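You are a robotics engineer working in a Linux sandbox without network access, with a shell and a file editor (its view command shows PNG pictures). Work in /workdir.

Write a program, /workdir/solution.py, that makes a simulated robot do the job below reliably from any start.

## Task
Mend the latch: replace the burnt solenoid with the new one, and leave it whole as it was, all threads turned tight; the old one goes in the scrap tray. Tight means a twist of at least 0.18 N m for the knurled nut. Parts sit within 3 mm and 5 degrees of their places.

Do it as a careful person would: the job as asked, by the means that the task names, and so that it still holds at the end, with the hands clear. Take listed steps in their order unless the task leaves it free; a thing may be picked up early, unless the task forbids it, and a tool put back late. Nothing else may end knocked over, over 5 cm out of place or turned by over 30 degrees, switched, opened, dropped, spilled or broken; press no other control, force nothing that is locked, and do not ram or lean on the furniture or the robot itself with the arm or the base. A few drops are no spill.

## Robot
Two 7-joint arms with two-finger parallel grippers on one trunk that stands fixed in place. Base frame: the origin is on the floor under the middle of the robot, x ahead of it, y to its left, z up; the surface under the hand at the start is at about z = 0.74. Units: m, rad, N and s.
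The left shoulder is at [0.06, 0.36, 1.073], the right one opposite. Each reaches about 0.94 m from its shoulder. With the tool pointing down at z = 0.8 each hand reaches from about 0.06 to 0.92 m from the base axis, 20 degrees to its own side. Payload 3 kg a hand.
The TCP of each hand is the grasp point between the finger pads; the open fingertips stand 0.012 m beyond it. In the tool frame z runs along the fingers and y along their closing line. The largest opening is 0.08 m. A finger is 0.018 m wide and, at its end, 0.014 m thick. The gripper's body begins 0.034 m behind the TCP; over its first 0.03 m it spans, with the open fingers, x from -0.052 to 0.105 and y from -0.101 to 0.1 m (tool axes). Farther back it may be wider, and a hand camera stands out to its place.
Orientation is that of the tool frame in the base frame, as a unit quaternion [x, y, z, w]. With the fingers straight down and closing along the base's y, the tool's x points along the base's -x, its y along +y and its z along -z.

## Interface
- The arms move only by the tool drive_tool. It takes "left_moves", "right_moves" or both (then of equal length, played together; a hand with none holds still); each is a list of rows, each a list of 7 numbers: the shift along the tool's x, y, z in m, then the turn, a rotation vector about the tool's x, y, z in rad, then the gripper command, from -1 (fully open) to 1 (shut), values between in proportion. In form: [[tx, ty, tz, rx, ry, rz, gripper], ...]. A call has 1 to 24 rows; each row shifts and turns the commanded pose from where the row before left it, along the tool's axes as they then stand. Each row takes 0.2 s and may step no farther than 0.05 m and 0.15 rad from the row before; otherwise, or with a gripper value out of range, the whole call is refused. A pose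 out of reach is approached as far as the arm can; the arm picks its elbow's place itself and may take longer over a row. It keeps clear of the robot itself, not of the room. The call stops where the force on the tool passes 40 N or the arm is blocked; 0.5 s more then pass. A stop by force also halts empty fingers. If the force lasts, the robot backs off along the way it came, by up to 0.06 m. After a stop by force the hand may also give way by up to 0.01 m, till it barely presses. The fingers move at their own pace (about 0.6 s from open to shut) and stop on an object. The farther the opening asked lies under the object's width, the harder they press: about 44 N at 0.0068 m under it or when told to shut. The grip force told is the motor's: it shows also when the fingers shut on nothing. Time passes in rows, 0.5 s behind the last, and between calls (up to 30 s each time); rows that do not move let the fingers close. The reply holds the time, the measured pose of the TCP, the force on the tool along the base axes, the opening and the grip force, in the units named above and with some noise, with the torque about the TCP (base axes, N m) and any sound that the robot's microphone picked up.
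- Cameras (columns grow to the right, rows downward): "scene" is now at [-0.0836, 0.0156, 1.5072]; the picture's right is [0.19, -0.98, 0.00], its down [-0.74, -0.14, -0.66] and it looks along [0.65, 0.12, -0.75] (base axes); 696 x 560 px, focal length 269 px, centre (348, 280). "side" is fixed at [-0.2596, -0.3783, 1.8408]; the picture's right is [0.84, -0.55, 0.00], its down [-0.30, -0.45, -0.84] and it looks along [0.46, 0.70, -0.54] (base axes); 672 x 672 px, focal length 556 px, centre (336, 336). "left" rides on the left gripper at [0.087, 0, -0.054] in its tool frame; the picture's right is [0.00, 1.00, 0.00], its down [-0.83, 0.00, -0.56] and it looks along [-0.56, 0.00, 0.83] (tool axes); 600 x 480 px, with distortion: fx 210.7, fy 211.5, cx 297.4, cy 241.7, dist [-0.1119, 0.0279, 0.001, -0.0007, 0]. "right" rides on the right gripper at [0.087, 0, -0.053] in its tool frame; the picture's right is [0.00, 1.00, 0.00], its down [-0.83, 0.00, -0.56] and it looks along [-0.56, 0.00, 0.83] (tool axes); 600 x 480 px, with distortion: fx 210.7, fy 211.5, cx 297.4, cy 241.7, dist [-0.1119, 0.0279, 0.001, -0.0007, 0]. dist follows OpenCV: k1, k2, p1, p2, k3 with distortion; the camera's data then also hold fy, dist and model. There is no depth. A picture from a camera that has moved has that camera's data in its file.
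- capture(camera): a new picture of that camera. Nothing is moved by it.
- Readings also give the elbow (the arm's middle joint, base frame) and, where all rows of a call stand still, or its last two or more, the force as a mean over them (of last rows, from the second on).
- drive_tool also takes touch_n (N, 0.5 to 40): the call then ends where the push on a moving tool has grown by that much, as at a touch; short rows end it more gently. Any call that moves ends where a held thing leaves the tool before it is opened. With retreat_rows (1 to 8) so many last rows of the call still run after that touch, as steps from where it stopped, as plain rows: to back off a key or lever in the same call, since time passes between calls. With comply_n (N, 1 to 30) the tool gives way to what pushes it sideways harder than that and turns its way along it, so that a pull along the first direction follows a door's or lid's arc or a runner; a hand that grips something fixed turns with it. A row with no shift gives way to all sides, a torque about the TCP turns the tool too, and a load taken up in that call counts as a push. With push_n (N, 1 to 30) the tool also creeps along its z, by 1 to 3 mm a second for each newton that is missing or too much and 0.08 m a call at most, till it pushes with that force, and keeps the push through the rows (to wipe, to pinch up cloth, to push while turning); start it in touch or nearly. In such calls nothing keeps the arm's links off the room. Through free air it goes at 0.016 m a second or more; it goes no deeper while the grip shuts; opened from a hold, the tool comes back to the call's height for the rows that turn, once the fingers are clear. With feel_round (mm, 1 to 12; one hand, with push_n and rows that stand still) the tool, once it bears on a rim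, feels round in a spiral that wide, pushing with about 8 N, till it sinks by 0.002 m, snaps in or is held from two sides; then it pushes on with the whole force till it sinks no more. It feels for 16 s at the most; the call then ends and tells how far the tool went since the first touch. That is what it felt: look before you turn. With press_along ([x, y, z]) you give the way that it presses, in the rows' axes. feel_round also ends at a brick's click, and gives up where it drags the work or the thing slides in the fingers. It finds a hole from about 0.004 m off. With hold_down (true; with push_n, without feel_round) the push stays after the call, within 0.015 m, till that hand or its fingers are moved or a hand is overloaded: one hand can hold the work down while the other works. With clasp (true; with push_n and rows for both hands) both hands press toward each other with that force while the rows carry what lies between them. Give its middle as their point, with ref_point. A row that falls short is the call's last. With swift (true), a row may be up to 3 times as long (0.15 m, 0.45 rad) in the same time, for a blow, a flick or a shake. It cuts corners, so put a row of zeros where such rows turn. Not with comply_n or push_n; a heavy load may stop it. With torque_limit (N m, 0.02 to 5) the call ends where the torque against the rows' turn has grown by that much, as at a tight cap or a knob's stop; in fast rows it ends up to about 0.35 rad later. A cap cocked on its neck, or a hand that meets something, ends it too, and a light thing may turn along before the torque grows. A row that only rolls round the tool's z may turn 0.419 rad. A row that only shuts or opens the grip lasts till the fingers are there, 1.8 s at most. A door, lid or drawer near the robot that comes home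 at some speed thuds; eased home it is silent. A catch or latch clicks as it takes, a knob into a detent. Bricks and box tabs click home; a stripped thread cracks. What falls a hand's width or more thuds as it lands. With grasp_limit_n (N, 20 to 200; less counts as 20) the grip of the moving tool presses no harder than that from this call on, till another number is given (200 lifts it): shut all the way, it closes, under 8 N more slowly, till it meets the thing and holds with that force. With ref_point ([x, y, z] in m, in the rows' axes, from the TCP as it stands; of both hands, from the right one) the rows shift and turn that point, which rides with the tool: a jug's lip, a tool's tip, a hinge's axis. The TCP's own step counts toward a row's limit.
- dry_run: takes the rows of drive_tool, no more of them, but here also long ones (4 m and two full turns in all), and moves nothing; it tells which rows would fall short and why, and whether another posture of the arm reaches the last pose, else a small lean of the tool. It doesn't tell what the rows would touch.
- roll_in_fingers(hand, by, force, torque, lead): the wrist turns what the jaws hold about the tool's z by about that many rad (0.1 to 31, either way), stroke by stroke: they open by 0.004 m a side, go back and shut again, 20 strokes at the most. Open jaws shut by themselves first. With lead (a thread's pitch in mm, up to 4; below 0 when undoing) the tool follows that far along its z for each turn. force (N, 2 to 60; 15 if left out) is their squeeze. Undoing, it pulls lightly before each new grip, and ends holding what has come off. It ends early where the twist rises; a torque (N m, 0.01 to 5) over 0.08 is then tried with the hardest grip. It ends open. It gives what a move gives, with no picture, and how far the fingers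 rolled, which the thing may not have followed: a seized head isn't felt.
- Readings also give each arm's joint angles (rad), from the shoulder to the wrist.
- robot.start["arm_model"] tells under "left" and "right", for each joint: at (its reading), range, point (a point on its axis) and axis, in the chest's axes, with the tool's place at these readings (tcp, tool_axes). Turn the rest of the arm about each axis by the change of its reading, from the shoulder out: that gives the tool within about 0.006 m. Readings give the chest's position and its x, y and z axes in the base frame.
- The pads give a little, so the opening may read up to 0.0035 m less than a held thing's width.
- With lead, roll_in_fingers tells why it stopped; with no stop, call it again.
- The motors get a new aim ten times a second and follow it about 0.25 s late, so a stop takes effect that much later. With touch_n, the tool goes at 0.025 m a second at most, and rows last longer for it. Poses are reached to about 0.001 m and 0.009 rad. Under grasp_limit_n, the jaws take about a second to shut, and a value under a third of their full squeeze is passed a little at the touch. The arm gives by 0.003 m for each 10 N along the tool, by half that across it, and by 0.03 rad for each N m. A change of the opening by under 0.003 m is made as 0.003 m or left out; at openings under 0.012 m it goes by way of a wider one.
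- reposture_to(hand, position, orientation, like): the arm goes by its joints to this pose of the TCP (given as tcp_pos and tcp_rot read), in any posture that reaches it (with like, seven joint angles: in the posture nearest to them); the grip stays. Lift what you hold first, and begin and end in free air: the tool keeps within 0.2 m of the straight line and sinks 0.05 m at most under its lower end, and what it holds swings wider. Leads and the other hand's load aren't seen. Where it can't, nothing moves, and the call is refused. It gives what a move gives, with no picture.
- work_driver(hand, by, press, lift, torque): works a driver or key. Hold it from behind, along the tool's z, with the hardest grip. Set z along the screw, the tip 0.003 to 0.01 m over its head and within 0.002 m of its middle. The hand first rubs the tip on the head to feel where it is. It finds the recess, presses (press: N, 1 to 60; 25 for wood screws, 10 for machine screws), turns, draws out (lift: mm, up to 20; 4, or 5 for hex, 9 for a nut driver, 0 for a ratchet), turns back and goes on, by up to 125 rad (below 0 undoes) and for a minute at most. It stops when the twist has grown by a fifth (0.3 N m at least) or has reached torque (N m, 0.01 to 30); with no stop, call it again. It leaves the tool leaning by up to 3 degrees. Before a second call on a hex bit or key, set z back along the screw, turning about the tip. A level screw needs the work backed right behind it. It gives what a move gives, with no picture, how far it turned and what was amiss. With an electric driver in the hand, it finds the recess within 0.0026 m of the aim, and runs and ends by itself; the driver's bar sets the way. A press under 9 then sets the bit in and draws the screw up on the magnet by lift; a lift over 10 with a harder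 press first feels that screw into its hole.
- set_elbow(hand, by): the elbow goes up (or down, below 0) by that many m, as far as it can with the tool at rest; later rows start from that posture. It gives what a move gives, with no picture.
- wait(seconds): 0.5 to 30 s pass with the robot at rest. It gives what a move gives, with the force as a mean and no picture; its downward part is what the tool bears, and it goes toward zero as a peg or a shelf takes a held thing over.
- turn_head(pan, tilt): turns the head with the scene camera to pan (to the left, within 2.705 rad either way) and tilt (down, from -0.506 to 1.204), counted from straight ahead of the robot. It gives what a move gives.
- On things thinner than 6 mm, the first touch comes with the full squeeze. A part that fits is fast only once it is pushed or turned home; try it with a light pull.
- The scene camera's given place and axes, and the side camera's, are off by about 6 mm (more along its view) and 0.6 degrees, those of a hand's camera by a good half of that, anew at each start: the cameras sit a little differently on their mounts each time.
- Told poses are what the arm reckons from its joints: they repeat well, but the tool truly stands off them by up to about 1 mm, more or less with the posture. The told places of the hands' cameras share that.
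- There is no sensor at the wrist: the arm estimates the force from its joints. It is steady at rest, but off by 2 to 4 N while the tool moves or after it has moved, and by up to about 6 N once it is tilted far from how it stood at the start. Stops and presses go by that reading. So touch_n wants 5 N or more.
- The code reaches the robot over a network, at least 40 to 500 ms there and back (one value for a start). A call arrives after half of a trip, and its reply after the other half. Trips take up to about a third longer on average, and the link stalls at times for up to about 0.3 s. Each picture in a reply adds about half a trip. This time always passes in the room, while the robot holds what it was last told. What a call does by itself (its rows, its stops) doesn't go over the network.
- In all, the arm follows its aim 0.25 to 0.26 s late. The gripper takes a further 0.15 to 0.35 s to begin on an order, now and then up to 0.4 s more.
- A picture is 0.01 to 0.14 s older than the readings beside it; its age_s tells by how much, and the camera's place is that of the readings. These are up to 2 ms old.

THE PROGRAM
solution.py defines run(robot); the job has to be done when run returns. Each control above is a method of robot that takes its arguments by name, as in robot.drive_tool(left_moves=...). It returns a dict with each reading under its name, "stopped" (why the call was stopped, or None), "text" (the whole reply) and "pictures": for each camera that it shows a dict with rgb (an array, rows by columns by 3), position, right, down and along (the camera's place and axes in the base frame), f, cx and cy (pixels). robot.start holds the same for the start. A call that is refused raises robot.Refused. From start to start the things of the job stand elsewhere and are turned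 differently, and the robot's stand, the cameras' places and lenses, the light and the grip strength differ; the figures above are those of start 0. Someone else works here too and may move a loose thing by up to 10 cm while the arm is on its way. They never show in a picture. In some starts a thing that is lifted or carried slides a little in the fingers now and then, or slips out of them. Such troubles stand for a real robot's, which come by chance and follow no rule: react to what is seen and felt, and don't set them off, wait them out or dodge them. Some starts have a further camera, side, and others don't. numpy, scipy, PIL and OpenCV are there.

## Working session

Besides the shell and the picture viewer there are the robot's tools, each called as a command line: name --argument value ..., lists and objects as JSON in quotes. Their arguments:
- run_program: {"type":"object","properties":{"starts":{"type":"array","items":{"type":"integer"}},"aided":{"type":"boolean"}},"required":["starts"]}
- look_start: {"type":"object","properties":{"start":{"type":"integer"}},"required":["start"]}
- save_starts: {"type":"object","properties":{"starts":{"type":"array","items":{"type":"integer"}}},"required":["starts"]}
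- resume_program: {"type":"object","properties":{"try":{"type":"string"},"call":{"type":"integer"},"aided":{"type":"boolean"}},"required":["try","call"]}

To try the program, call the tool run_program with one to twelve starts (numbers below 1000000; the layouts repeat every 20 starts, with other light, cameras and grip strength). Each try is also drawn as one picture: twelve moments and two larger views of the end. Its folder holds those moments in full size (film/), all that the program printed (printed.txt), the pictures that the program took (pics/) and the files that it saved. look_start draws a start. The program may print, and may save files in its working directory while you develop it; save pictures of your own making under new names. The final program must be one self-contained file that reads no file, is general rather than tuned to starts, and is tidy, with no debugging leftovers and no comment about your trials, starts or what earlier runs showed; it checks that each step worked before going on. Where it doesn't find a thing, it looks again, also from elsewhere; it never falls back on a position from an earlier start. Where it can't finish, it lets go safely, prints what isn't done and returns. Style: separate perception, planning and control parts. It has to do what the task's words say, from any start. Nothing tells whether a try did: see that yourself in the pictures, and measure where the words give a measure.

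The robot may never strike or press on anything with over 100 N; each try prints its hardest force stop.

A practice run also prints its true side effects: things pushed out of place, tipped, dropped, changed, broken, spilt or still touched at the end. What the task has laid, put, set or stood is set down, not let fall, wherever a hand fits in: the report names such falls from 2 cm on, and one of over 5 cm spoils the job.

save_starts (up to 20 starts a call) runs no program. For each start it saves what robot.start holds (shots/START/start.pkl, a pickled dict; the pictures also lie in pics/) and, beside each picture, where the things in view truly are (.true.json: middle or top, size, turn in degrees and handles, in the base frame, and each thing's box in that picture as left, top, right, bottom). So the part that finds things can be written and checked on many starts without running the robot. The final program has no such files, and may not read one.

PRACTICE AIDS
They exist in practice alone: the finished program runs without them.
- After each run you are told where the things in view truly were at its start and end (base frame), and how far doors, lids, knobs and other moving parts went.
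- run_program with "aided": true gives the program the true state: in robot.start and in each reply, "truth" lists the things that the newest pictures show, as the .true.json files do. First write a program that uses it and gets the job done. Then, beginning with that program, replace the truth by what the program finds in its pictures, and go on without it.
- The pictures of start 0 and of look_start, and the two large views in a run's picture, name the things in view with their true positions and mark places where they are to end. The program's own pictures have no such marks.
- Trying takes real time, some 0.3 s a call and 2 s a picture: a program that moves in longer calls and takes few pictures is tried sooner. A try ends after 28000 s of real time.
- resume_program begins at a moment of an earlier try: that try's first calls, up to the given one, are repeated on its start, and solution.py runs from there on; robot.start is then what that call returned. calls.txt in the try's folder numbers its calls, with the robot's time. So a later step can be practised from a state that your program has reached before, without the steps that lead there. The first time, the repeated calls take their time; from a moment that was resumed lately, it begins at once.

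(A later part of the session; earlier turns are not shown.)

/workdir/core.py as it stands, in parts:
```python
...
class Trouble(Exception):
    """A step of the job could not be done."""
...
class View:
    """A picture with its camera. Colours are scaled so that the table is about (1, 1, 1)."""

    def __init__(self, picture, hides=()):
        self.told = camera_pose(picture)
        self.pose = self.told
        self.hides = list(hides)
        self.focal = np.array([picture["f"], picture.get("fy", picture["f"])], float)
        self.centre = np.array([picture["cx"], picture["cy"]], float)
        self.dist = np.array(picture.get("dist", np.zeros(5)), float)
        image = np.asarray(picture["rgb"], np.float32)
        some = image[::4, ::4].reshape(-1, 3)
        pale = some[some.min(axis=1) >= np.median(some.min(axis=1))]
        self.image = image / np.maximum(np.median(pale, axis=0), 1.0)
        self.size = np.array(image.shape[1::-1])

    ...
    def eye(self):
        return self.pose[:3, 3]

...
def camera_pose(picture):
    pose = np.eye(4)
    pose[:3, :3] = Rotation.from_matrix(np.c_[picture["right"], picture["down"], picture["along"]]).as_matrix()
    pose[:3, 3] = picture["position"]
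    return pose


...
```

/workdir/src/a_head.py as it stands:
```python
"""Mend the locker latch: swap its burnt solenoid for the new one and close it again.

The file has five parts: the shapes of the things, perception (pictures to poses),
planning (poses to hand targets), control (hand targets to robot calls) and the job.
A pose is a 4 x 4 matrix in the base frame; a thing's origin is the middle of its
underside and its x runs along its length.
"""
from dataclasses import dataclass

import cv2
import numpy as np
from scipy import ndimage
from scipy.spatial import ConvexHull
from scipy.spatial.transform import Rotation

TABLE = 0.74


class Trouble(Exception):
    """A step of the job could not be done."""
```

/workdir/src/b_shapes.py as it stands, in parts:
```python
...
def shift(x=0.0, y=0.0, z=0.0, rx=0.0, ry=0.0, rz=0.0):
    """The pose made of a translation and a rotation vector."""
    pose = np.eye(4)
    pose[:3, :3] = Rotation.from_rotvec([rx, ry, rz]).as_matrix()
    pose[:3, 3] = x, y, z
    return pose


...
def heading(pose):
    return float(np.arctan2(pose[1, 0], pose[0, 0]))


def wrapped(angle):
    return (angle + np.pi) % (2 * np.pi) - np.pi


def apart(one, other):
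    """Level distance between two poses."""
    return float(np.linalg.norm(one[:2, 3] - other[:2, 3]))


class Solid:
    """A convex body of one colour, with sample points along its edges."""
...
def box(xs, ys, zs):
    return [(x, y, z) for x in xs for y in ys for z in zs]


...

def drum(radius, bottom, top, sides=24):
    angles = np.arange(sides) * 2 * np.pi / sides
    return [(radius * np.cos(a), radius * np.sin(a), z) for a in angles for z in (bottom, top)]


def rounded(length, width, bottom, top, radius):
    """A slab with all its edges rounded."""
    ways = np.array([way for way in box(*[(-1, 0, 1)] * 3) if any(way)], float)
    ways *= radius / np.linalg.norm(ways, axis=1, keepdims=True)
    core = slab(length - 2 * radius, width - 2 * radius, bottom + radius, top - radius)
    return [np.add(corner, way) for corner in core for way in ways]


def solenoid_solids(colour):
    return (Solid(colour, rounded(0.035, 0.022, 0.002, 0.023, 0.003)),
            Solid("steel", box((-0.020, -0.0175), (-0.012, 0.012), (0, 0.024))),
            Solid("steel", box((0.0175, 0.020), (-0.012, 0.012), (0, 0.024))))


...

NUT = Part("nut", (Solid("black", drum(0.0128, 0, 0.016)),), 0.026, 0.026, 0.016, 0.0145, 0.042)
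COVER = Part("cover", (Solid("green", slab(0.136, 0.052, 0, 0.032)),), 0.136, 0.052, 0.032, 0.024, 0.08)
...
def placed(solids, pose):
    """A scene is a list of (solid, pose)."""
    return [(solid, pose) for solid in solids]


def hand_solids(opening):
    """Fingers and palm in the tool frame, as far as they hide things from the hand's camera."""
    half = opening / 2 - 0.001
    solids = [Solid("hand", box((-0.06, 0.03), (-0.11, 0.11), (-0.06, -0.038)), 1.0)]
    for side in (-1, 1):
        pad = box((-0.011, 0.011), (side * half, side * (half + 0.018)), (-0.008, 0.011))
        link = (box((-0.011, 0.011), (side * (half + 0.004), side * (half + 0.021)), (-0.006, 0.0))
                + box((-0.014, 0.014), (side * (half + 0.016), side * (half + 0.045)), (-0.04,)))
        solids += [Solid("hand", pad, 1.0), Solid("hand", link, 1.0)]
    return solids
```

View /workdir/tmp/a.png

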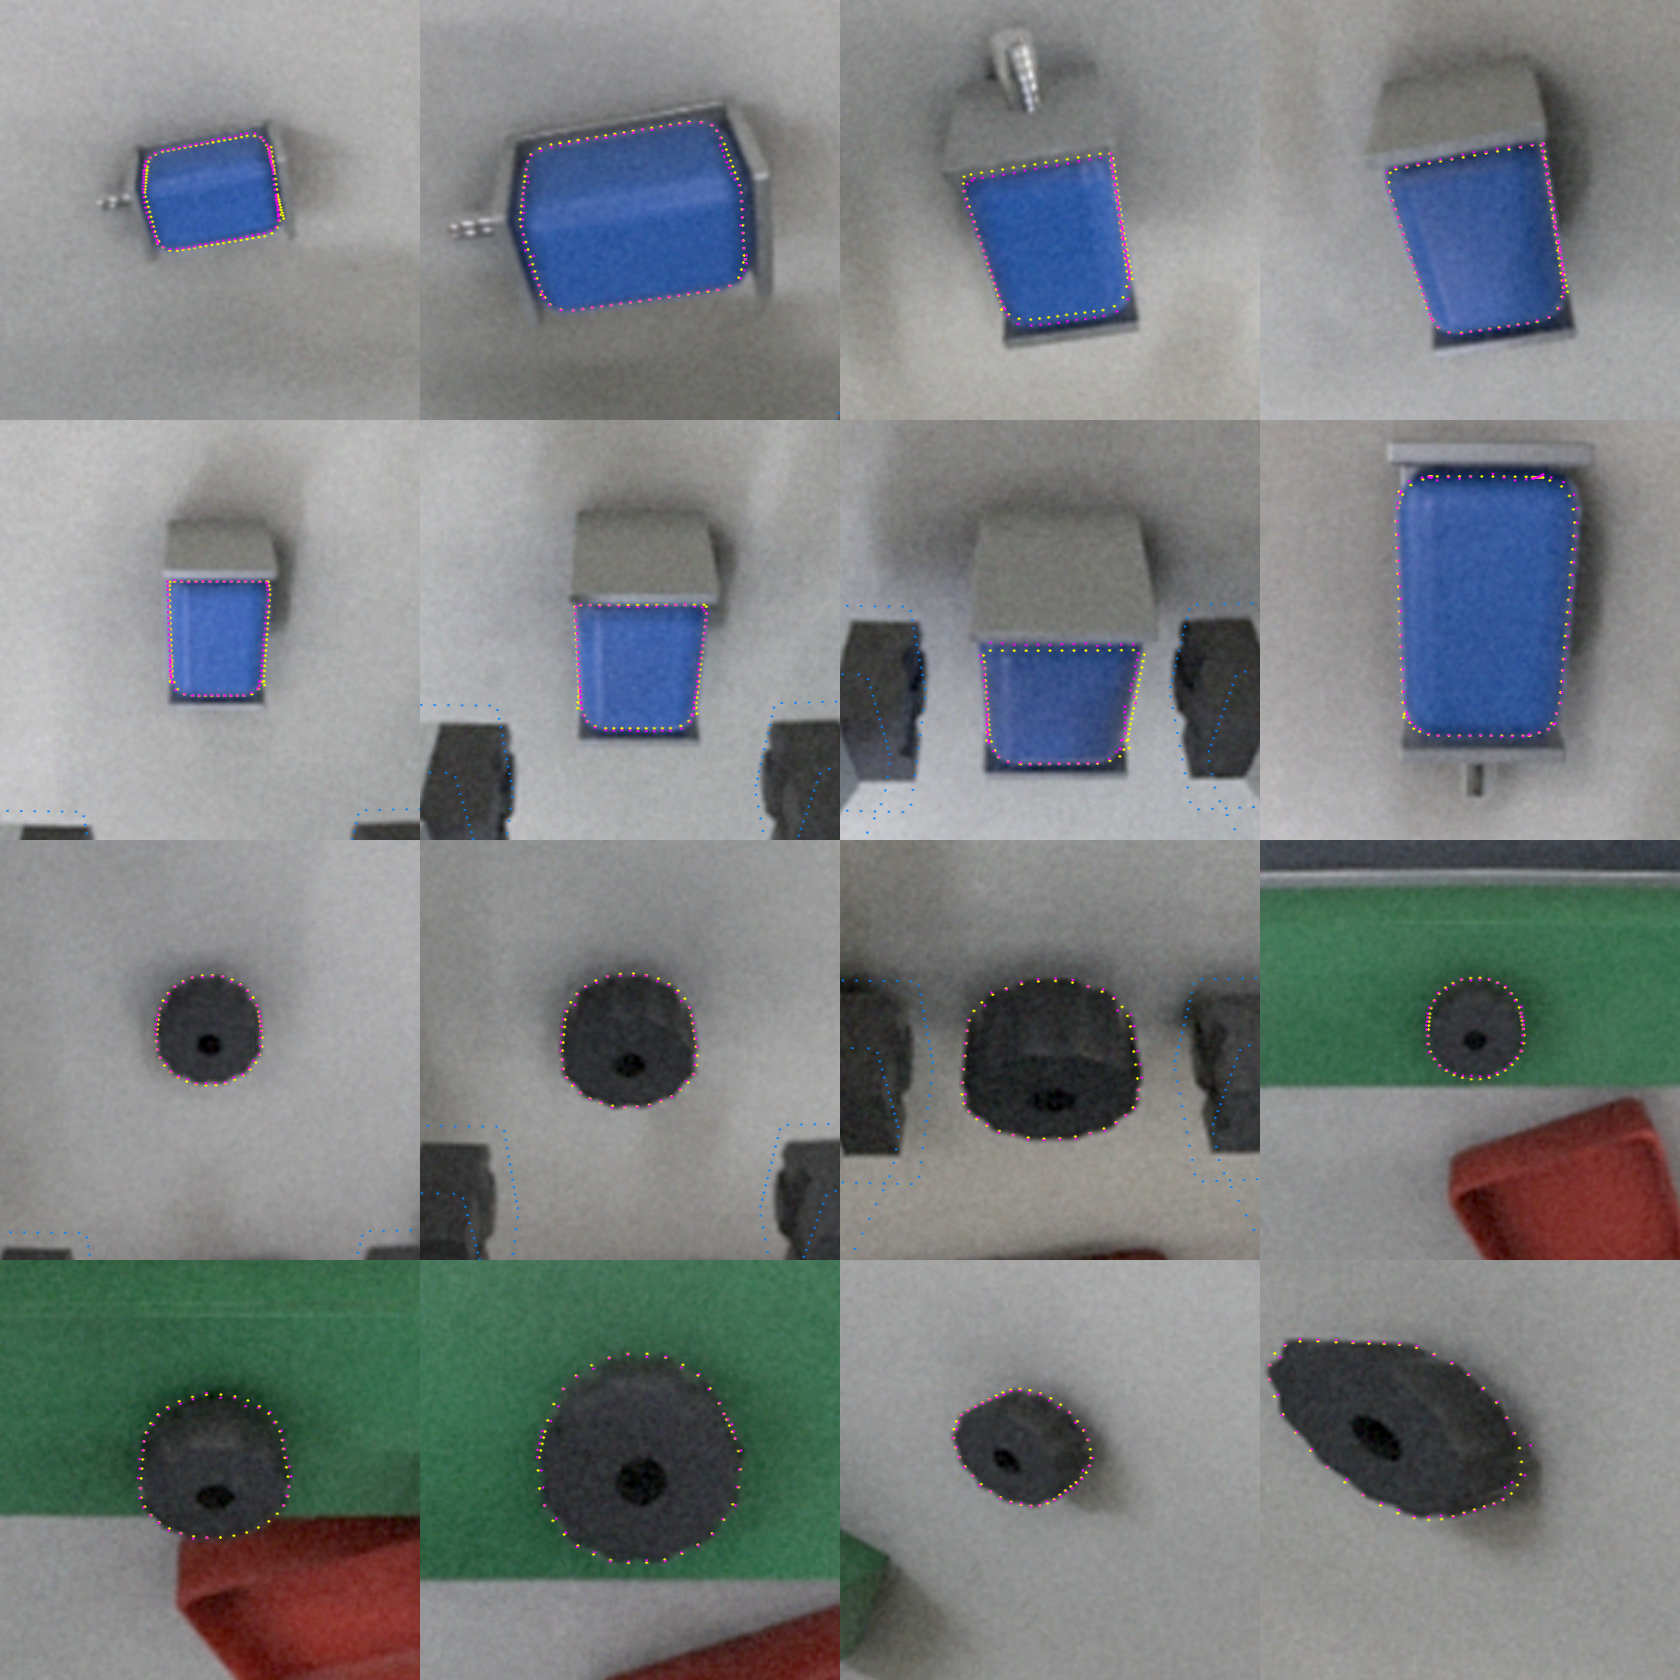

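```bash
cd /workdir; cat body.py; for r in 010_start3 011_start3; do echo == $r; cut -c1-260 runs/$r/printed.txt | tail -42; done; echo; cut -c1-230 runs/012_start4/printed.txt | head -40
```

```text
def ny(r): 
    t=truth(r,'knurled nut');return t['yaw'],t['centre'][2]
def run(robot):
    R=Arm(robot,'right');L=Arm(robot,'left')
    c=np.array(truth(robot.start,'knurled nut')['centre'])*[1,1,0]+[0.0003,0,0]
    L.go([0.36,0.40,1.08],0)
    R.go(c+[0,0,0.86],90);R.grip(0.04);R.go(c+[0,0,0.7995],90);R.snap('a')
    def step(a,n):
        for i in range(n):
            R.drive([[0,0,0,0,0,a,R.g]]+[[0,0,0,0,0,0,R.g]]*2);print('  hand %.1f'%np.degrees(R.yaw),'nut',ny(R.last),'Tz',R.last['right_ft_torque'][2],R.last['right_finger_force'],R.last['stopped'],[k for k in R.last if 'sound' in k or 'hear' in k])
    R.grip(0,grasp_limit_n=200)
    print('loosen');step(0,2);step(-0.03,14);step(-0.3,2)
    print('tighten');step(0.3,1);step(0.06,12)
    step(-0.4,3)
    for tq in (0.2,0.3,0.4):
        R.last=robot.roll_in_fingers(hand='right',by=6,force=30,lead=1.0,torque=tq)
        R.show('ROLL %.2f'%tq);print(R.last['fingers rolled'],ny(R.snap('x')))
    R.cp,R.cR=R.p,R.R;R.g=0.
    R.go(c+[0,0,0.7995],-40)
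    mode=int(round(c[1]*100))
    if mode==5:
        R.go(c+[0,0,0.7995],90);R.grip(0);print('strip');step(0.04,25);print(R.last['text'][-300:]);return
    for k in range(12):
        R.grip(0,grasp_limit_n=40)
        R.drive([[0,0,0,0,0,-0.3927,R.g]]*12);R.show('TURN');z=R.p[2]
        R.drive([[0,0,-0.003,0,0,0,R.g]]+[[0,0,0,0,0,0,R.g]]);R.show('PULL');print(ny(R.last))
        if R.p[2]-z>0.002: break
        R.drive([[0,0,0.00225,0,0,0,R.g]]);R.g=0.05
        R.drive([[0,0,0,0,0,0,R.g]]+[[0,0,0,0,0,0.3927,R.g]]*12);R.show('BACK')
== 010_start3
up [0.3968 0.051  0.795 ] t 375.8 p [0.3967, 0.0514, 0.7949] rot [ 0.13  0.38 90.16] F [1.1, -0.4, -2.4] T [0.15, 0.21, -0.1] open 0.0518 ff 30.5 err [-0.1  0.4 -0.1] stop 
side [0.3983 0.0525 0.795 ] t 376.5 p [0.3988, 0.0527, 0.7943] rot [ 0.13  0.38 90.16] F [0.2, 1.0, -2.5] T [0.0, 0.07, -0.04] open 0.0518 ff 30.0 err [ 0.5  0.2 -0.7] stop 
TRY 0 1.5 [0.3983 0.0525 0.772 ] t 377.7 p [0.399, 0.0527, 0.7891] rot [ 0.13  0.38 90.16] F [0.4, -0.7, -0.3] T [0.23, 0.06, -0.03] open 0.0518 ff 29.9 err [0.7 0.2 0. ] stop stopped in row 1 (right hand): the force on the tool changed by as much as was asked
  truth [('solenoid', [0.398, 0.019, 0.765], [0.052, 0.024, 0.024], -89.0, 0), ('latch cover', [0.399, 0.054, 0.781], [0.136, 0.052, 0.032], -90.0, 0), ('knurled nut', [0.519, -0.06, 0.748], [0.026, 0.026, 0.016], -178.0, 0), ('burnt solenoid', [0.52, 0.105, 0
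FEEL t 381.6 p [0.3981, 0.0507, 0.7774] rot [ 0.13  0.13 90.16] F [0.5, -0.1, 0.3] T [0.15, 0.19, -0.04] open 0.0518 ff 30.6 err [ -0.2  -1.8 -11.7] stop stopped in row 4 (right hand): it sank and bears again, or is held from two sides; the com
{'the right tool went since the first touch': [-0.0008, -0.0022, -0.0119], 'stopped in row 4 (right hand)': 'it sank and bears again, or is held from two sides; the commanded pose is now the measured one'}
  truth [('solenoid', [0.398, 0.019, 0.765], [0.052, 0.024, 0.024], -89.0, 0), ('latch cover', [0.398, 0.052, 0.769], [0.136, 0.052, 0.032], -90.0, 0), ('knurled nut', [0.519, -0.06, 0.748], [0.026, 0.026, 0.016], -178.0, 0), ('burnt solenoid', [0.52, 0.105, 0
    stopped in row 4 (right hand): it sank and bears again, or is held from two sides; the commanded pose is now the measured one
up [0.3981 0.0507 0.795 ] t 383.0 p [0.3986, 0.0509, 0.7947] rot [ 0.25  0.25 90.16] F [0.7, 0.0, -2.0] T [0.05, 0.16, -0.14] open 0.0518 ff 29.9 err [ 0.5  0.2 -0.3] stop 
side [0.3983 0.0495 0.795 ] t 383.8 p [0.3991, 0.0493, 0.7953] rot [ 0.13  0.13 90.16] F [-0.2, 0.1, -2.1] T [0.11, 0.01, -0.19] open 0.0518 ff 30.2 err [ 0.8 -0.2  0.3] stop 
TRY 0 -1.5 [0.3983 0.0495 0.772 ] t 385.1 p [0.3986, 0.0498, 0.785] rot [ 0.25  0.25 90.16] F [0.2, 1.0, -0.4] T [0.08, 0.17, -0.05] open 0.0518 ff 30.8 err [0.3 0.3 0. ] stop stopped in row 1 (right hand): the force on the tool changed by as much as was asked
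  truth [('solenoid', [0.398, 0.019, 0.765], [0.052, 0.024, 0.024], -89.0, 0), ('latch cover', [0.398, 0.051, 0.777], [0.136, 0.052, 0.032], -90.0, 0), ('knurled nut', [0.519, -0.06, 0.748], [0.026, 0.026, 0.016], -178.0, 0), ('burnt solenoid', [0.52, 0.105, 0
FEEL t 402.7 p [0.3982, 0.0501, 0.7766] rot [ 0.13 -0.64 90.97] F [-6.2, -4.9, 9.6] T [0.19, 0.06, -1.29] open 0.0518 ff 29.9 err [-0.1  0.6 -8.4] stop 
{'the right tool went since the first touch': [-0.0004, 0.0005, -0.0008]}
  truth [('solenoid', [0.398, 0.019, 0.765], [0.052, 0.024, 0.024], -89.0, 0), ('latch cover', [0.398, 0.051, 0.769], [0.136, 0.052, 0.032], -89.0, 0), ('knurled nut', [0.519, -0.06, 0.748], [0.026, 0.026, 0.016], -178.0, 0), ('burnt solenoid', [0.52, 0.105, 0
    None
up [0.3982 0.0501 0.795 ] t 404.0 p [0.3986, 0.0514, 0.7918] rot [ 0.   -0.51 93.49] F [0.0, 0.8, -4.2] T [0.0, 0.18, -0.11] open 0.0518 ff 29.3 err [ 0.4  1.3 -3.2] stop 
side [0.3983 0.051  0.795 ] t 404.9 p [0.3988, 0.0523, 0.7924] rot [-0.13  0.13 92.59] F [0.5, 0.3, -2.0] T [0.02, 0.11, -0.04] open 0.0518 ff 30.1 err [ 0.5  1.3 -2.6] stop 
TRY 0 0 [0.3983 0.051  0.772 ] t 406.0 p [0.3988, 0.0521, 0.7885] rot [-0.13  0.13 92.59] F [0.6, 0.8, -0.6] T [0.12, 0.18, -0.06] open 0.0518 ff 30.6 err [0.5 1.1 0. ] stop stopped in row 1 (right hand): the force on the tool changed by as much as was asked; 
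  truth [('solenoid', [0.398, 0.019, 0.765], [0.052, 0.024, 0.024], -89.0, 0), ('latch cover', [0.399, 0.053, 0.781], [0.136, 0.052, 0.032], -88.0, 1), ('knurled nut', [0.519, -0.06, 0.748], [0.026, 0.026, 0.016], -178.0, 0), ('burnt solenoid', [0.52, 0.105, 0
FEEL t 411.5 p [0.3978, 0.0503, 0.7766] rot [-0.25 -0.25 90.08] F [0.5, -0.7, 1.6] T [0.03, 0.04, -0.03] open 0.0518 ff 29.5 err [ -0.5  -0.7 -11.9] stop stopped in row 4 (right hand): it sank and bears again, or is held from two sides; the com
{'the right tool went since the first touch': [-0.0013, -0.0021, -0.0119], 'stopped in row 4 (right hand)': 'it sank and bears again, or is held from two sides; the commanded pose is now the measured one'}
  truth [('solenoid', [0.398, 0.019, 0.765], [0.052, 0.024, 0.024], -89.0, 0), ('latch cover', [0.398, 0.051, 0.769], [0.136, 0.052, 0.032], -90.0, 0), ('knurled nut', [0.519, -0.06, 0.748], [0.026, 0.026, 0.016], -178.0, 0), ('burnt solenoid', [0.52, 0.105, 0
    stopped in row 4 (right hand): it sank and bears again, or is held from two sides; the commanded pose is now the measured one
grip 0.0800 t 412.6 p [0.3979, 0.0503, 0.7766] rot [-0.25 -0.25 90.08] F [0.1, 0.1, 0.5] T [0.13, 0.09, -0.04] open 0.0797 ff 0.1 err [0.1 0.  0. ] stop 
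go [0.3983 0.051  0.83  ] t 413.6 p [0.398, 0.0508, 0.8297] rot [ 0.13 -0.13 90.  ] F [0.5, -0.3, -0.7] T [0.18, 0.15, -0.2] open 0.0797 ff 0.1 err [-0.3 -0.2 -0.3] stop 
  truth [('solenoid', [0.398, 0.019, 0.765], [0.052, 0.024, 0.024], -89.0, 0), ('latch cover', [0.398, 0.051, 0.769], [0.136, 0.052, 0.032], -90.0, 0), ('knurled nut', [0.519, -0.06, 0.748], [0.026, 0.026, 0.016], -178.0, 0), ('burnt solenoid', [0.52, 0.105, 0
grip 0.0450 t 415.3 p [0.3981, 0.0508, 0.8296] rot [ 0.13 -0.13 90.  ] F [0.4, -0.3, -0.8] T [0.2, 0.1, -0.16] open 0.045 ff 0.0 err [-0.2 -0.2 -0.4] stop 
go [ 0.519 -0.06   0.83 ] t 417.0 p [0.5191, -0.0604, 0.8301] rot [ 0.13  0.   90.08] F [0.0, 0.3, -1.3] T [0.07, 0.1, -0.09] open 0.045 ff 0.0 err [ 0.1 -0.4  0.1] stop 
go [ 0.519 -0.06   0.83 ] t 418.0 p [0.5189, -0.0603, 0.8301] rot [ 0.13 -0.13 90.  ] F [0.8, -0.1, -1.9] T [0.27, 0.2, -0.03] open 0.045 ff 0.1 err [-0.1 -0.3  0.1] stop 
go [ 0.519 -0.06   0.79 ] t 419.1 p [0.5187, -0.0605, 0.7901] rot [ 0.  0. 90.] F [1.3, -0.7, 0.3] T [0.16, 0.2, -0.02] open 0.045 ff 0.0 err [-0.3 -0.5  0.1] stop 
go [ 0.519  -0.06    0.7545] t 420.3 p [0.5189, -0.0602, 0.7546] rot [ 0.  0. 90.] F [0.7, -0.7, -0.7] T [0.15, 0.17, 0.08] open 0.045 ff 0.1 err [-0.1 -0.2  0.1] stop 
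grip 0.0000 t 422.0 p [0.5188, -0.0602, 0.7546] rot [ 0.13 -0.13 90.  ] F [0.4, -0.4, -0.3] T [0.11, 0.14, 0.06] open 0.0248 ff 29.7 err [-0.2 -0.2  0.1] stop 
go [ 0.519 -0.06   0.82 ] t 423.1 p [0.5188, -0.0605, 0.8194] rot [ 0.13  0.13 90.  ] F [1.7, 0.9, -1.9] T [0.05, 0.21, -0.05] open 0.0248 ff 29.9 err [-0.2 -0.5 -0.6] stop 
go [0.3983 0.051  0.82  ] t 424.7 p [0.3988, 0.0511, 0.8197] rot [-0.13 -0.13 90.  ] F [1.5, -1.3, -1.4] T [0.26, 0.23, -0.01] open 0.0248 ff 29.7 err [ 0.5  0.1 -0.3] stop 
side [0.3998 0.052  0.815 ] t 425.5 p [0.4003, 0.0515, 0.8149] rot [ 0.13 -0.13 90.  ] F [0.8, 0.3, -0.7] T [0.04, 0.18, 0.0] open 0.0248 ff 29.4 err [ 0.5 -0.5 -0.1] stop 
TRY [0.3998 0.052  0.797 ] t 426.8 p [0.4002, 0.0519, 0.808] rot [ 0.13 -0.13 90.  ] F [0.2, 0.5, 2.5] T [0.04, 0.2, 0.06] open 0.0248 ff 29.7 err [ 0.4 -0.1  0. ] stop stopped in row 1 (right hand): the force on the tool changed by as much as was asked; the 
  truth [('solenoid', [0.398, 0.019, 0.765], [0.052, 0.024, 0.024], -89.0, 0), ('latch cover', [0.398, 0.051, 0.769], [0.136, 0.052, 0.032], -90.0, 0), ('knurled nut', [0.4, 0.053, 0.802], [0.026, 0.026, 0.016], -178.0, 1), ('burnt solenoid', [0.52, 0.105, 0.7
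FEEL t 433.9 p [0.3981, 0.0506, 0.8052] rot [ 0.   -0.13 89.51] F [1.7, 1.0, 0.1] T [-0.06, 0.13, -0.05] open 0.0248 ff 29.1 err [-1.7 -1.4 -2.8] stop stopped in row 4 (right hand): it sank and bears again, or is held from two sides; the com
{'the right tool went since the first touch': [-0.0022, -0.0015, -0.0028], 'stopped in row 4 (right hand)': 'it sank and bears again, or is held from two sides; the commanded pose is now the measured one'}
  truth [('solenoid', [0.398, 0.019, 0.765], [0.052, 0.024, 0.024], -89.0, 0), ('latch cover', [0.398, 0.051, 0.769], [0.136, 0.052, 0.032], -90.0, 0), ('knurled nut', [0.398, 0.051, 0.799], [0.026, 0.026, 0.016], -179.0, 0), ('burnt solenoid', [0.52, 0.105, 0
    stopped in row 4 (right hand): it sank and bears again, or is held from two sides; the commanded pose is now the measured one
== 011_start3
PULL t 261.0 p [0.3986, 0.0513, 0.8049] rot [-0.58 -0.46 28.24] F [3.4, -0.1, -1.1] T [0.2, 0.11, -0.04] open 0.0248 ff 30.1 err [ 0.9  0.6 -0.8] stop 
  truth [('solenoid', [0.387, -0.186, 0.752], [0.052, 0.024, 0.024], 102.0, 0), ('latch cover', [0.398, 0.051, 0.769], [0.136, 0.052, 0.032], -90.0, 0), ('knurled nut', [0.398, 0.051, 0.798], [0.026, 0.026, 0.016], -61.0, 0)]
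{'left_mean force': [-1.2, -1.26, 1.08], 'right_mean force': [3.38, -0.2, -1.26], "right joints allow a turn about the tool's z of": [2.443, -4.712]}
BACK t 262.1 p [0.3986, 0.0513, 0.8049] rot [-0.58 -0.46 28.24] F [2.3, -1.9, 3.6] T [0.2, 0.13, -0.04] open 0.0248 ff 29.6 err [ 0.9  0.6 -0.8] stop 
  truth [('solenoid', [0.387, -0.186, 0.752], [0.052, 0.024, 0.024], 102.0, 0), ('latch cover', [0.398, 0.051, 0.769], [0.136, 0.052, 0.032], -90.0, 0), ('knurled nut', [0.398, 0.051, 0.798], [0.026, 0.026, 0.016], -61.0, 0)]
ROLL t 315.8 p [0.3983, 0.0505, 0.8039] rot [ -0.83  -0.12 -54.92] F [-0.1, 0.8, -1.0] T [0.0, 0.11, -0.12] open 0.0387 ff 0.0 err [ 0.6 -0.2 -1.8] stop 
{'left_mean force': [-0.97, -0.75, 1.05], 'right_mean force': [-0.42, 0.76, -1.3]}
None
  truth [('solenoid', [0.387, -0.186, 0.752], [0.052, 0.024, 0.024], 102.0, 0), ('latch cover', [0.398, 0.051, 0.769], [0.136, 0.052, 0.032], -90.0, 0), ('knurled nut', [0.398, 0.051, 0.796], [0.026, 0.026, 0.016], -143.0, 0)]
ROLL t 378.8 p [0.3981, 0.0507, 0.8033] rot [-0.12  0.35 43.07] F [1.5, 2.1, -0.4] T [-0.01, 0.23, -0.14] open 0.0387 ff 0.1 err [ 0.4  0.  -2.4] stop 
{'left_mean force': [-0.78, -1.21, 0.63], 'right_mean force': [1.28, 2.01, -0.43]}
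None
  truth [('solenoid', [0.387, -0.186, 0.752], [0.052, 0.024, 0.024], 102.0, 0), ('latch cover', [0.398, 0.051, 0.769], [0.136, 0.052, 0.032], -90.0, 0), ('knurled nut', [0.398, 0.051, 0.794], [0.026, 0.026, 0.016], 136.0, 0)]
ROLL t 417.1 p [0.3985, 0.0512, 0.8023] rot [-0.58  0.7  35.27] F [1.2, 0.1, -1.0] T [0.06, 0.25, -0.09] open 0.0394 ff 0.0 err [ 0.8  0.5 -3.4] stop the twist at the wrist rose to the torque asked for
{'left_mean force': [-0.95, -0.86, 0.26], 'right_mean force': [1.05, 0.22, -1.0]}
the twist at the wrist rose to the torque asked for
  truth [('solenoid', [0.387, -0.186, 0.752], [0.052, 0.024, 0.024], 102.0, 0), ('latch cover', [0.398, 0.051, 0.769], [0.136, 0.052, 0.032], -90.0, 0), ('knurled nut', [0.398, 0.051, 0.793], [0.026, 0.026, 0.016], 80.0, 0)]
t: 417.1
left_tcp_pos: [0.4499, 0.4197, 1.1001]
left_tcp_rot: [0.0, 1.0, 0.0, 0.0]
left_ft_force: [-1.0, -0.9, 0.3]
left_mean force: [-0.95, -0.86, 0.26]
left_ft_torque: [-0.04, -0.02, 0.27]
left_opening: 0.08
left_finger_force: 0.0
left_joint angles: [0.002, -0.499, -0.138, 2.491, -0.072, 1.147, -0.091]
left_elbow: [-0.0199, 0.371, 1.39]
right_tcp_pos: [0.3985, 0.0512, 0.8023]
right_tcp_rot: [-0.303, 0.953, -0.005, -0.006]
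right_ft_force: [1.2, 0.1, -1.0]
right_mean force: [1.05, 0.22, -1.0]
right_ft_torque: [0.06, 0.25, -0.09]
right_opening: 0.0394
right_finger_force: 0.0
right_joint angles: [0.857, 0.443, 0.024, 2.26, -0.03, 0.454, 0.288]
right_elbow: [0.1961, -0.2001, 1.323]
chest position: [0.0001, -0.0001, 1.0729]
chest axes: [[1.0, 0.0, 0.0], [0.0, 1.0, 0.0], [0.0, 0.0, 1.0]]
head pan, tilt: [0.145, 0.878]
fingers rolled: 7.261
strokes: 5
stopped: the twist at the wrist rose to the torque asked for

go [0.36 0.4  1.08] t 2.8 p [0.3603, 0.3995, 1.0797] rot [-0.23 -0.23  0.11] F [0.7, -0.5, -1.5] T [0.07, 0.01, -0.11] open 0.08 ff 0.0 err [ 0.3 -0.5 -0.3] stop 
go [0.4983 0.001  0.86  ] t 6.1 p [0.4985, 0.0014, 0.8591] rot [ 0.    0.25 90.16] F [1.6, -2.4, -1.6] T [0.12, -0.04, -0.15] open 0.08 ff 0.1 err [ 0.2  0.4 -0.9] stop 
grip 0.0400 t 8.1 p [0.4981, 0.0007, 0.859] rot [ 0.13  0.25 89.84] F [1.3, -2.7, -1.5] T [0.11, -0.08, -0.17] open 0.04 ff 0.0 err [-0.2 -0.3 -1. ] stop 
go [0.4983 0.001  0.7995] t 9.4 p [0.4988, 0.001, 0.7993] rot [ 0.13  0.25 90.  ] F [0.1, -1.9, 0.1] T [0.08, 0.0, -0.21] open 0.04 ff 0.0 err [ 0.5  0.  -0.2] stop 
grip 0.0000 t 11.6 p [0.4979, 0.0009, 0.799] rot [ 0.13  0.25 90.  ] F [-1.3, -1.9, -0.6] T [0.05, -0.02, -0.23] open 0.0248 ff 41.0 err [-0.4 -0.1 -0.5] stop 
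loosen
  hand 90.0 nut (-90.0, 0.793) Tz -0.24 40.6 None []
  hand 90.0 nut (-90.0, 0.793) Tz -0.23 41.0 None []
  hand 91.6 nut (-88.0, 0.793) Tz -0.18 40.8 None []
  hand 93.2 nut (-87.0, 0.793) Tz -0.16 40.7 None []
  hand 95.1 nut (-85.0, 0.793) Tz -0.17 40.6 None []
  hand 96.6 nut (-83.0, 0.793) Tz -0.15 40.9 None []
  hand 98.4 nut (-82.0, 0.793) Tz -0.28 40.4 None []
  hand 100.1 nut (-80.0, 0.793) Tz -0.21 41.1 None []
  hand 101.9 nut (-78.0, 0.793) Tz -0.11 40.9 None []
  hand 103.6 nut (-76.0, 0.793) Tz -0.18 41.4 None []
  hand 105.4 nut (-75.0, 0.793) Tz -0.14 40.9 None []
  hand 107.2 nut (-73.0, 0.793) Tz -0.11 41.1 None []
  hand 108.7 nut (-71.0, 0.793) Tz -0.1 40.3 None []
  hand 110.4 nut (-70.0, 0.793) Tz -0.17 41.1 None []
  hand 112.2 nut (-68.0, 0.793) Tz -0.13 40.6 None []
  hand 113.9 nut (-66.0, 0.793) Tz -0.09 41.1 None []
  hand 131.3 nut (-49.0, 0.793) Tz -0.02 40.8 None []
  hand 148.5 nut (-32.0, 0.793) Tz -0.24 40.9 None []
tighten
  hand 131.3 nut (-49.0, 0.793) Tz -0.01 41.0 None []
  hand 128.0 nut (-52.0, 0.793) Tz 0.03 41.0 None []
  hand 124.3 nut (-56.0, 0.793) Tz -0.13 40.9 None []
  hand 121.1 nut (-59.0, 0.793) Tz -0.09 40.5 None []
  hand 117.5 nut (-62.0, 0.793) Tz 0.02 40.6 None []
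  hand 114.2 nut (-66.0, 0.793) Tz -0.16 40.9 None []
  hand 110.9 nut (-69.0, 0.793) Tz -0.21 40.9 None []
  hand 107.4 nut (-73.0, 0.793) Tz -0.09 41.0 None []
  hand 103.6 nut (-76.0, 0.793) Tz -0.09 41.3 None []
  hand 100.6 nut (-79.0, 0.793) Tz -0.27 40.9 None []
  hand 97.0 nut (-83.0, 0.793) Tz -0.13 41.1 None []
  hand 93.7 nut (-86.0, 0.793) Tz -0.14 40.3 None []
  hand 90.2 nut (-90.0, 0.793) Tz -0.1 41.0 None []
  hand 113.0 nut (-67.0, 0.793) Tz -0.09 41.2 None []
  hand 135.8 nut (-44.0, 0.793) Tz -0.21 40.7 None []
```

```bash
cd /workdir; python3 - <<'E'
s=open('src/b_shapes.py').read()
s=s.replace('''    return (Solid(colour, rounded(0.035, 0.022, 0.002, 0.023, 0.003)),
            Solid("steel", box((-0.020, -0.0175), (-0.012, 0.012), (0, 0.024))),
            Solid("steel", box((0.0175, 0.020), (-0.012, 0.012), (0, 0.024))))''','''    return (Solid(colour, rounded(0.034, 0.022, 0.002, 0.0235, 0.004), 0.002),
            Solid("steel", box((-0.020, -0.018), (-0.012, 0.012), (0, 0.024)), 0.002),
            Solid("steel", box((0.018, 0.020), (-0.012, 0.012), (0, 0.024)), 0.002))''')
s=s.replace('Solid("black", drum(0.0128, 0, 0.016))','Solid("black", drum(0.0125, 0.004, 0.0155), 0.002)')
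s=s.replace('def drum(radius, bottom, top, sides=24):','def drum(radius, bottom, top, sides=32):')
a=s.index('def hand_solids')
s=s[:a]+'''def hand_solids(opening):
    """Fingers and palm, as far as they hide things from the hand's camera.

    The hand's frame is upright: its origin is the TCP, its z runs from the fingertips to
    the wrist, and its camera looks along x.
    """
    half = opening / 2 - 0.001
    solids = [Solid("hand", box((-0.03, 0.06), (-0.11, 0.11), (0.038, 0.06)), 1.0)]
    for side in (-1, 1):
        pad = box((-0.011, 0.011), (side * half, side * (half + 0.018)), (-0.011, 0.008))
        link = (box((-0.011, 0.011), (side * (half + 0.004), side * (half + 0.021)), (0.0, 0.006))
                + box((-0.014, 0.014), (side * (half + 0.016), side * (half + 0.045)), (0.04,)))
        solids += [Solid("hand", pad, 1.0), Solid("hand", link, 1.0)]
    return solids


'''
open('src/b_shapes.py','w').write(s)
E
cat > src/e_ctrl.py <<'E'
# ---------------------------------------------------------------------------
# Control
# ---------------------------------------------------------------------------

TOOL_SIGNS = np.array([-1.0, 1.0, -1.0])      # the tool's axes against the hand's upright ones
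ROW_TIME = 0.2
ROWS_A_CALL = 24
TOUCH = 8.0


class Arm:
    """One arm with its gripper and camera. All poses are those of the upright hand frame."""

    def __init__(self, robot, side):
        self.robot = robot
        self.side = side
        self.reply = robot.start
        self.aim = self.pose
        self.gap = self.opening
        self.camera_to_hand = np.linalg.inv(camera_pose(robot.start["pictures"][side])) @ self.pose
        self.mount = np.eye(4)

    @property
    def pose(self):
        pose = shift(*self.reply[f"{self.side}_tcp_pos"])
        pose[:3, :3] = Rotation.from_quat(self.reply[f"{self.side}_tcp_rot"]).as_matrix() * TOOL_SIGNS
        return pose

    @property
    def opening(self):
        return self.reply[f"{self.side}_opening"]

    @property
    def wrist(self):
        """The wrist angle of the aim, counted on past half a turn as the last joint tells."""
        joint = SIDE[self.side] * (self.reply[f"{self.side}_joint angles"][6] + WRIST_MIDDLE)
        return joint + wrapped(wrist_angle(self.side, self.aim) - joint)

    def holds(self, part):
        return self.gap == 0 and -0.004 < self.opening - part.width < 0.002

    def look(self):
        picture = self.robot.capture(camera=self.side)["pictures"][self.side]
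        return View(picture, self.mount, self.camera_to_hand, self.opening)

    def drive(self, steps, **options):
        """Plays steps (shift and turn in the hand's frame); returns why they were stopped, or None."""
        command = float(np.clip(1 - 2 * self.gap / 0.08, -1, 1))
        rows = [[*(np.tile(TOOL_SIGNS, 2) * step).tolist(), command] for step in steps]
        calls = -(-len(rows) // ROWS_A_CALL)
        for chunk in np.array_split(np.array(rows), calls):
            self.reply = self.robot.drive_tool(**{f"{self.side}_moves": chunk.tolist()}, **options)
            if self.reply["stopped"]:
                self.aim = self.pose
                break
        return self.reply["stopped"]

    def move(self, *targets, speed=0.2, rest=0, **options):
        """Goes through the targets in straight lines; returns why it was stopped, or None."""
        steps, pose, wrist = [], self.aim, self.wrist
        for target in targets:
            turn = wrist_turn(self.side, pose, target, wrist)
            steps += line_steps(pose, target, turn, speed * ROW_TIME)
            pose, wrist = target, wrist_angle(self.side, target)
        self.aim = pose
        return self.drive(steps + [np.zeros(6)] * rest, **options)

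    def reach(self, *targets, speed=0.2, rest=0):
        """A move through free air, which has to arrive."""
        stopped = self.move(*targets, speed=speed, rest=rest)
        distance, angle = self.miss(targets[-1])
        if stopped or distance > 0.008 or angle > 0.08:
            self.aim = self.pose
            raise Trouble(f"the {self.side} hand did not arrive ({stopped or 'it fell short'})")

    def settle(self, target):
        """Brings the measured pose as close to a nearby target as the arm allows."""
        for _ in range(2):
            distance, angle = self.miss(target)
            if distance < 0.0003 and angle < 0.004:
                break
            self.aim = self.pose
            self.reach(target, speed=0.05, rest=1)

    def miss(self, target):
        error = np.linalg.inv(self.pose) @ target
        return np.linalg.norm(error[:3, 3]), Rotation.from_matrix(error[:3, :3]).magnitude()

    def rise(self, by, speed=0.1):
        self.reach(shift(z=by) @ self.aim, speed=speed)

    def lower(self, z, force=TOUCH):
        """Goes straight down to z; returns whether it met something on the way."""
        target = at_height(self.aim, z)
        touched = self.move(target, speed=0.025, touch_n=force) is not None
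        if touched:
            self.aim = at_height(target, self.pose[2, 3])
        return touched

    def open(self, gap):
        if gap != self.gap:
            self.gap = gap
            self.drive([np.zeros(6)])

    def close(self, force):
        self.gap = 0
        self.drive([np.zeros(6)], grasp_limit_n=force)

    def feel_in(self):
        """Feels round for the seat of what the hand presses on its rim."""
        self.drive([np.zeros(6)] * 4, push_n=9, feel_round=3)
        self.aim = self.pose

    def twist(self, angle, step, **options):
        """Rolls the hand about its own axis; returns the angle turned and whether it was stopped."""
        count = int(np.ceil(abs(angle) / step))
        before = self.wrist
        self.aim = self.aim @ shift(rz=angle)
        stopped = self.drive([np.array([0, 0, 0, 0, 0, angle / count])] * count, **options)
        if "push_n" in options:
            self.aim = self.pose
        return self.wrist - before, stopped is not None

    def comes_free(self):
        """Pulls lightly at what the hand holds: it either follows, or the hand goes back."""
        start, height = self.aim, self.pose[2, 3]
        for pull, least in ((0.003, 0.0012), (0.006, 0.0036)):
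            self.move(shift(z=pull) @ start, rest=1)
            if self.pose[2, 3] - height < least:
                self.move(start)
                return False
        return True

    def tighten(self, angle, torque, pitch):
        """Screws in with the wrist's own strokes; returns the angle rolled and whether the torque was met."""
        self.reply = self.robot.roll_in_fingers(hand=self.side, by=angle, force=30, torque=torque, lead=pitch * 1000)
        self.aim, self.gap = self.pose, self.opening
        return self.reply.get("fingers rolled", 0.0), "torque" in (self.reply["stopped"] or "")


def line_steps(start, goal, turn, stride):
    """Equal steps from one hand pose to another, turning about the vertical by turn."""
    leans = [Rotation.from_matrix((shift(rz=-heading(pose)) @ pose)[:3, :3]).as_rotvec() for pose in (start, goal)]
    way = goal[:3, 3] - start[:3, 3]
    length, lean = np.linalg.norm(way), np.linalg.norm(leans[1] - leans[0])
    if length < 1e-9 and max(map(np.linalg.norm, leans)) < 1e-9:
        count = max(1, int(np.ceil(abs(turn) / 0.4)))
        return [np.array([0, 0, 0, 0, 0, turn / count])] * count
    count = max(1, int(np.ceil(max(length / stride, (abs(turn) + lean) / 0.145))))
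    poses = [shift(*(start[:3, 3] + share * way), rz=heading(start) + share * turn)
             @ shift(0, 0, 0, *(leans[0] + share * (leans[1] - leans[0]))) for share in np.linspace(0, 1, count + 1)]
    moves = [np.linalg.inv(before) @ after for before, after in zip(poses, poses[1:])]
    return [np.r_[move[:3, 3], Rotation.from_matrix(move[:3, :3]).as_rotvec()] for move in moves]


E
python3 - <<'E'
s=open('/workdir/src/c_see.py').read()
s=s.replace('''    def __init__(self, picture, hides=()):
        self.told = camera_pose(picture)
        self.pose = self.told
        self.hides = list(hides)
''','''    def __init__(self, picture, mount=np.eye(4), camera_to_hand=None, opening=0.08):
        self.told = camera_pose(picture)
        self.pose = self.told @ mount
        self.hand = None if camera_to_hand is None else self.told @ camera_to_hand
        self.hides = [] if self.hand is None else placed(hand_solids(opening), self.hand)
''')
open('/workdir/src/c_see.py','w').write(s)
s=open('/workdir/src/b_shapes.py').read()
s=s.replace('''def apart(one''','''def at_height(pose, z):
    return shift(z=z - pose[2, 3]) @ pose


def upright(pose, angle=None):
    """The pose without its lean, and with another heading if one is given."""
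    return shift(*pose[:3, 3], rz=heading(pose) if angle is None else angle)


def apart(one''')
open('/workdir/src/b_shapes.py','w').write(s)
E
cat > src/d_plan0.py <<'E'
SIDE = {"left": 1, "right": -1}
SHOULDER = {side: np.array([0.06, 0.36 * sign]) for side, sign in SIDE.items()}
WRIST_MIDDLE = np.pi / 4
def bearing(side, pose):
    x, y = pose[:2, 3] - SHOULDER[side]
    return float(np.arctan2(y, x))
def wrist_angle(side, pose):
    return wrapped(heading(pose) - bearing(side, pose) + SIDE[side] * WRIST_MIDDLE)
def wrist_turn(side, start, goal, wrist):
    return wrist_angle(side, goal) - wrist + bearing(side, goal) - bearing(side, start)
E
cat > src/collect.py <<'E'
import pickle
def run(robot):
    R,L=Arm(robot,'right'),Arm(robot,'left')
    T={x['name']:x for x in robot.start['truth'] if 'centre' in x}
    out={'start':{k:v for k,v in robot.start.items()}}
    def snap(a,name):
        r=robot.capture(camera=a.side)
        out[name]=dict(pic=dict(r['pictures'][a.side]),c2h=a.camera_to_hand,opening=a.opening,truth=r['truth'],pose=a.pose,aim=a.aim,t=a.reply['t'])
    x,y=T['latch cover']['centre'][:2]
    L.reach(shift(0.36,0.40,1.08))
    R.reach(at_height(R.aim,max(1.06,R.aim[2,3])),shift(x+0.037,y-0.12,1.10),rest=1);snap(R,'survey')
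    R.reach(shift(x,y,0.90),rest=2);snap(R,'cal0')
    R.reach(shift(x,y,0.84),shift(x,y,0.84,rz=np.pi),rest=2);snap(R,'cal180')
    R.reach(shift(x,y,0.84,rz=np.pi/2),shift(x,y,0.83,rz=np.pi/2),rest=2);snap(R,'cal90')
    R.open(0.042);R.settle(shift(x,y,0.83,rz=np.pi/2));R.lower(0.79);out['touch']=R.pose;print('touch',R.pose[:3,3],R.reply['right_ft_force'],R.reply['t']);snap(R,'low')
    R.rise(0.04)
    s=T['solenoid'];a=np.radians(s['yaw']);c=np.array(s['centre'][:2])+0.006*np.array([np.cos(a),np.sin(a)])
    P=shift(*c,0.74,rz=a)
    if abs(wrist_angle('right',P))>np.pi/2: P=P@shift(rz=np.pi)
    R.reach(P@shift(x=0.065,z=0.095),rest=1);snap(R,'sol_top')
    r=R.reply;s=[x for x in r['truth'] if x['name']=='solenoid']
    if s and np.linalg.norm(np.array(s[0]['centre'][:2])-T['solenoid']['centre'][:2])<0.003:
        R.reach(P@shift(z=0.085),rest=1);snap(R,'sol_pre')
    else: print('moved',s)
    R.reach(at_height(R.aim,0.9))
    pickle.dump(out,open('data.pkl','wb'));print('end',R.reply['t'])
E
cat src/a_head.py src/b_shapes.py src/c_see.py src/d_plan0.py src/e_ctrl.py > core.py; cat core.py src/collect.py > solution.py; python3 -c "import solution"
```

```text
(no output)
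```

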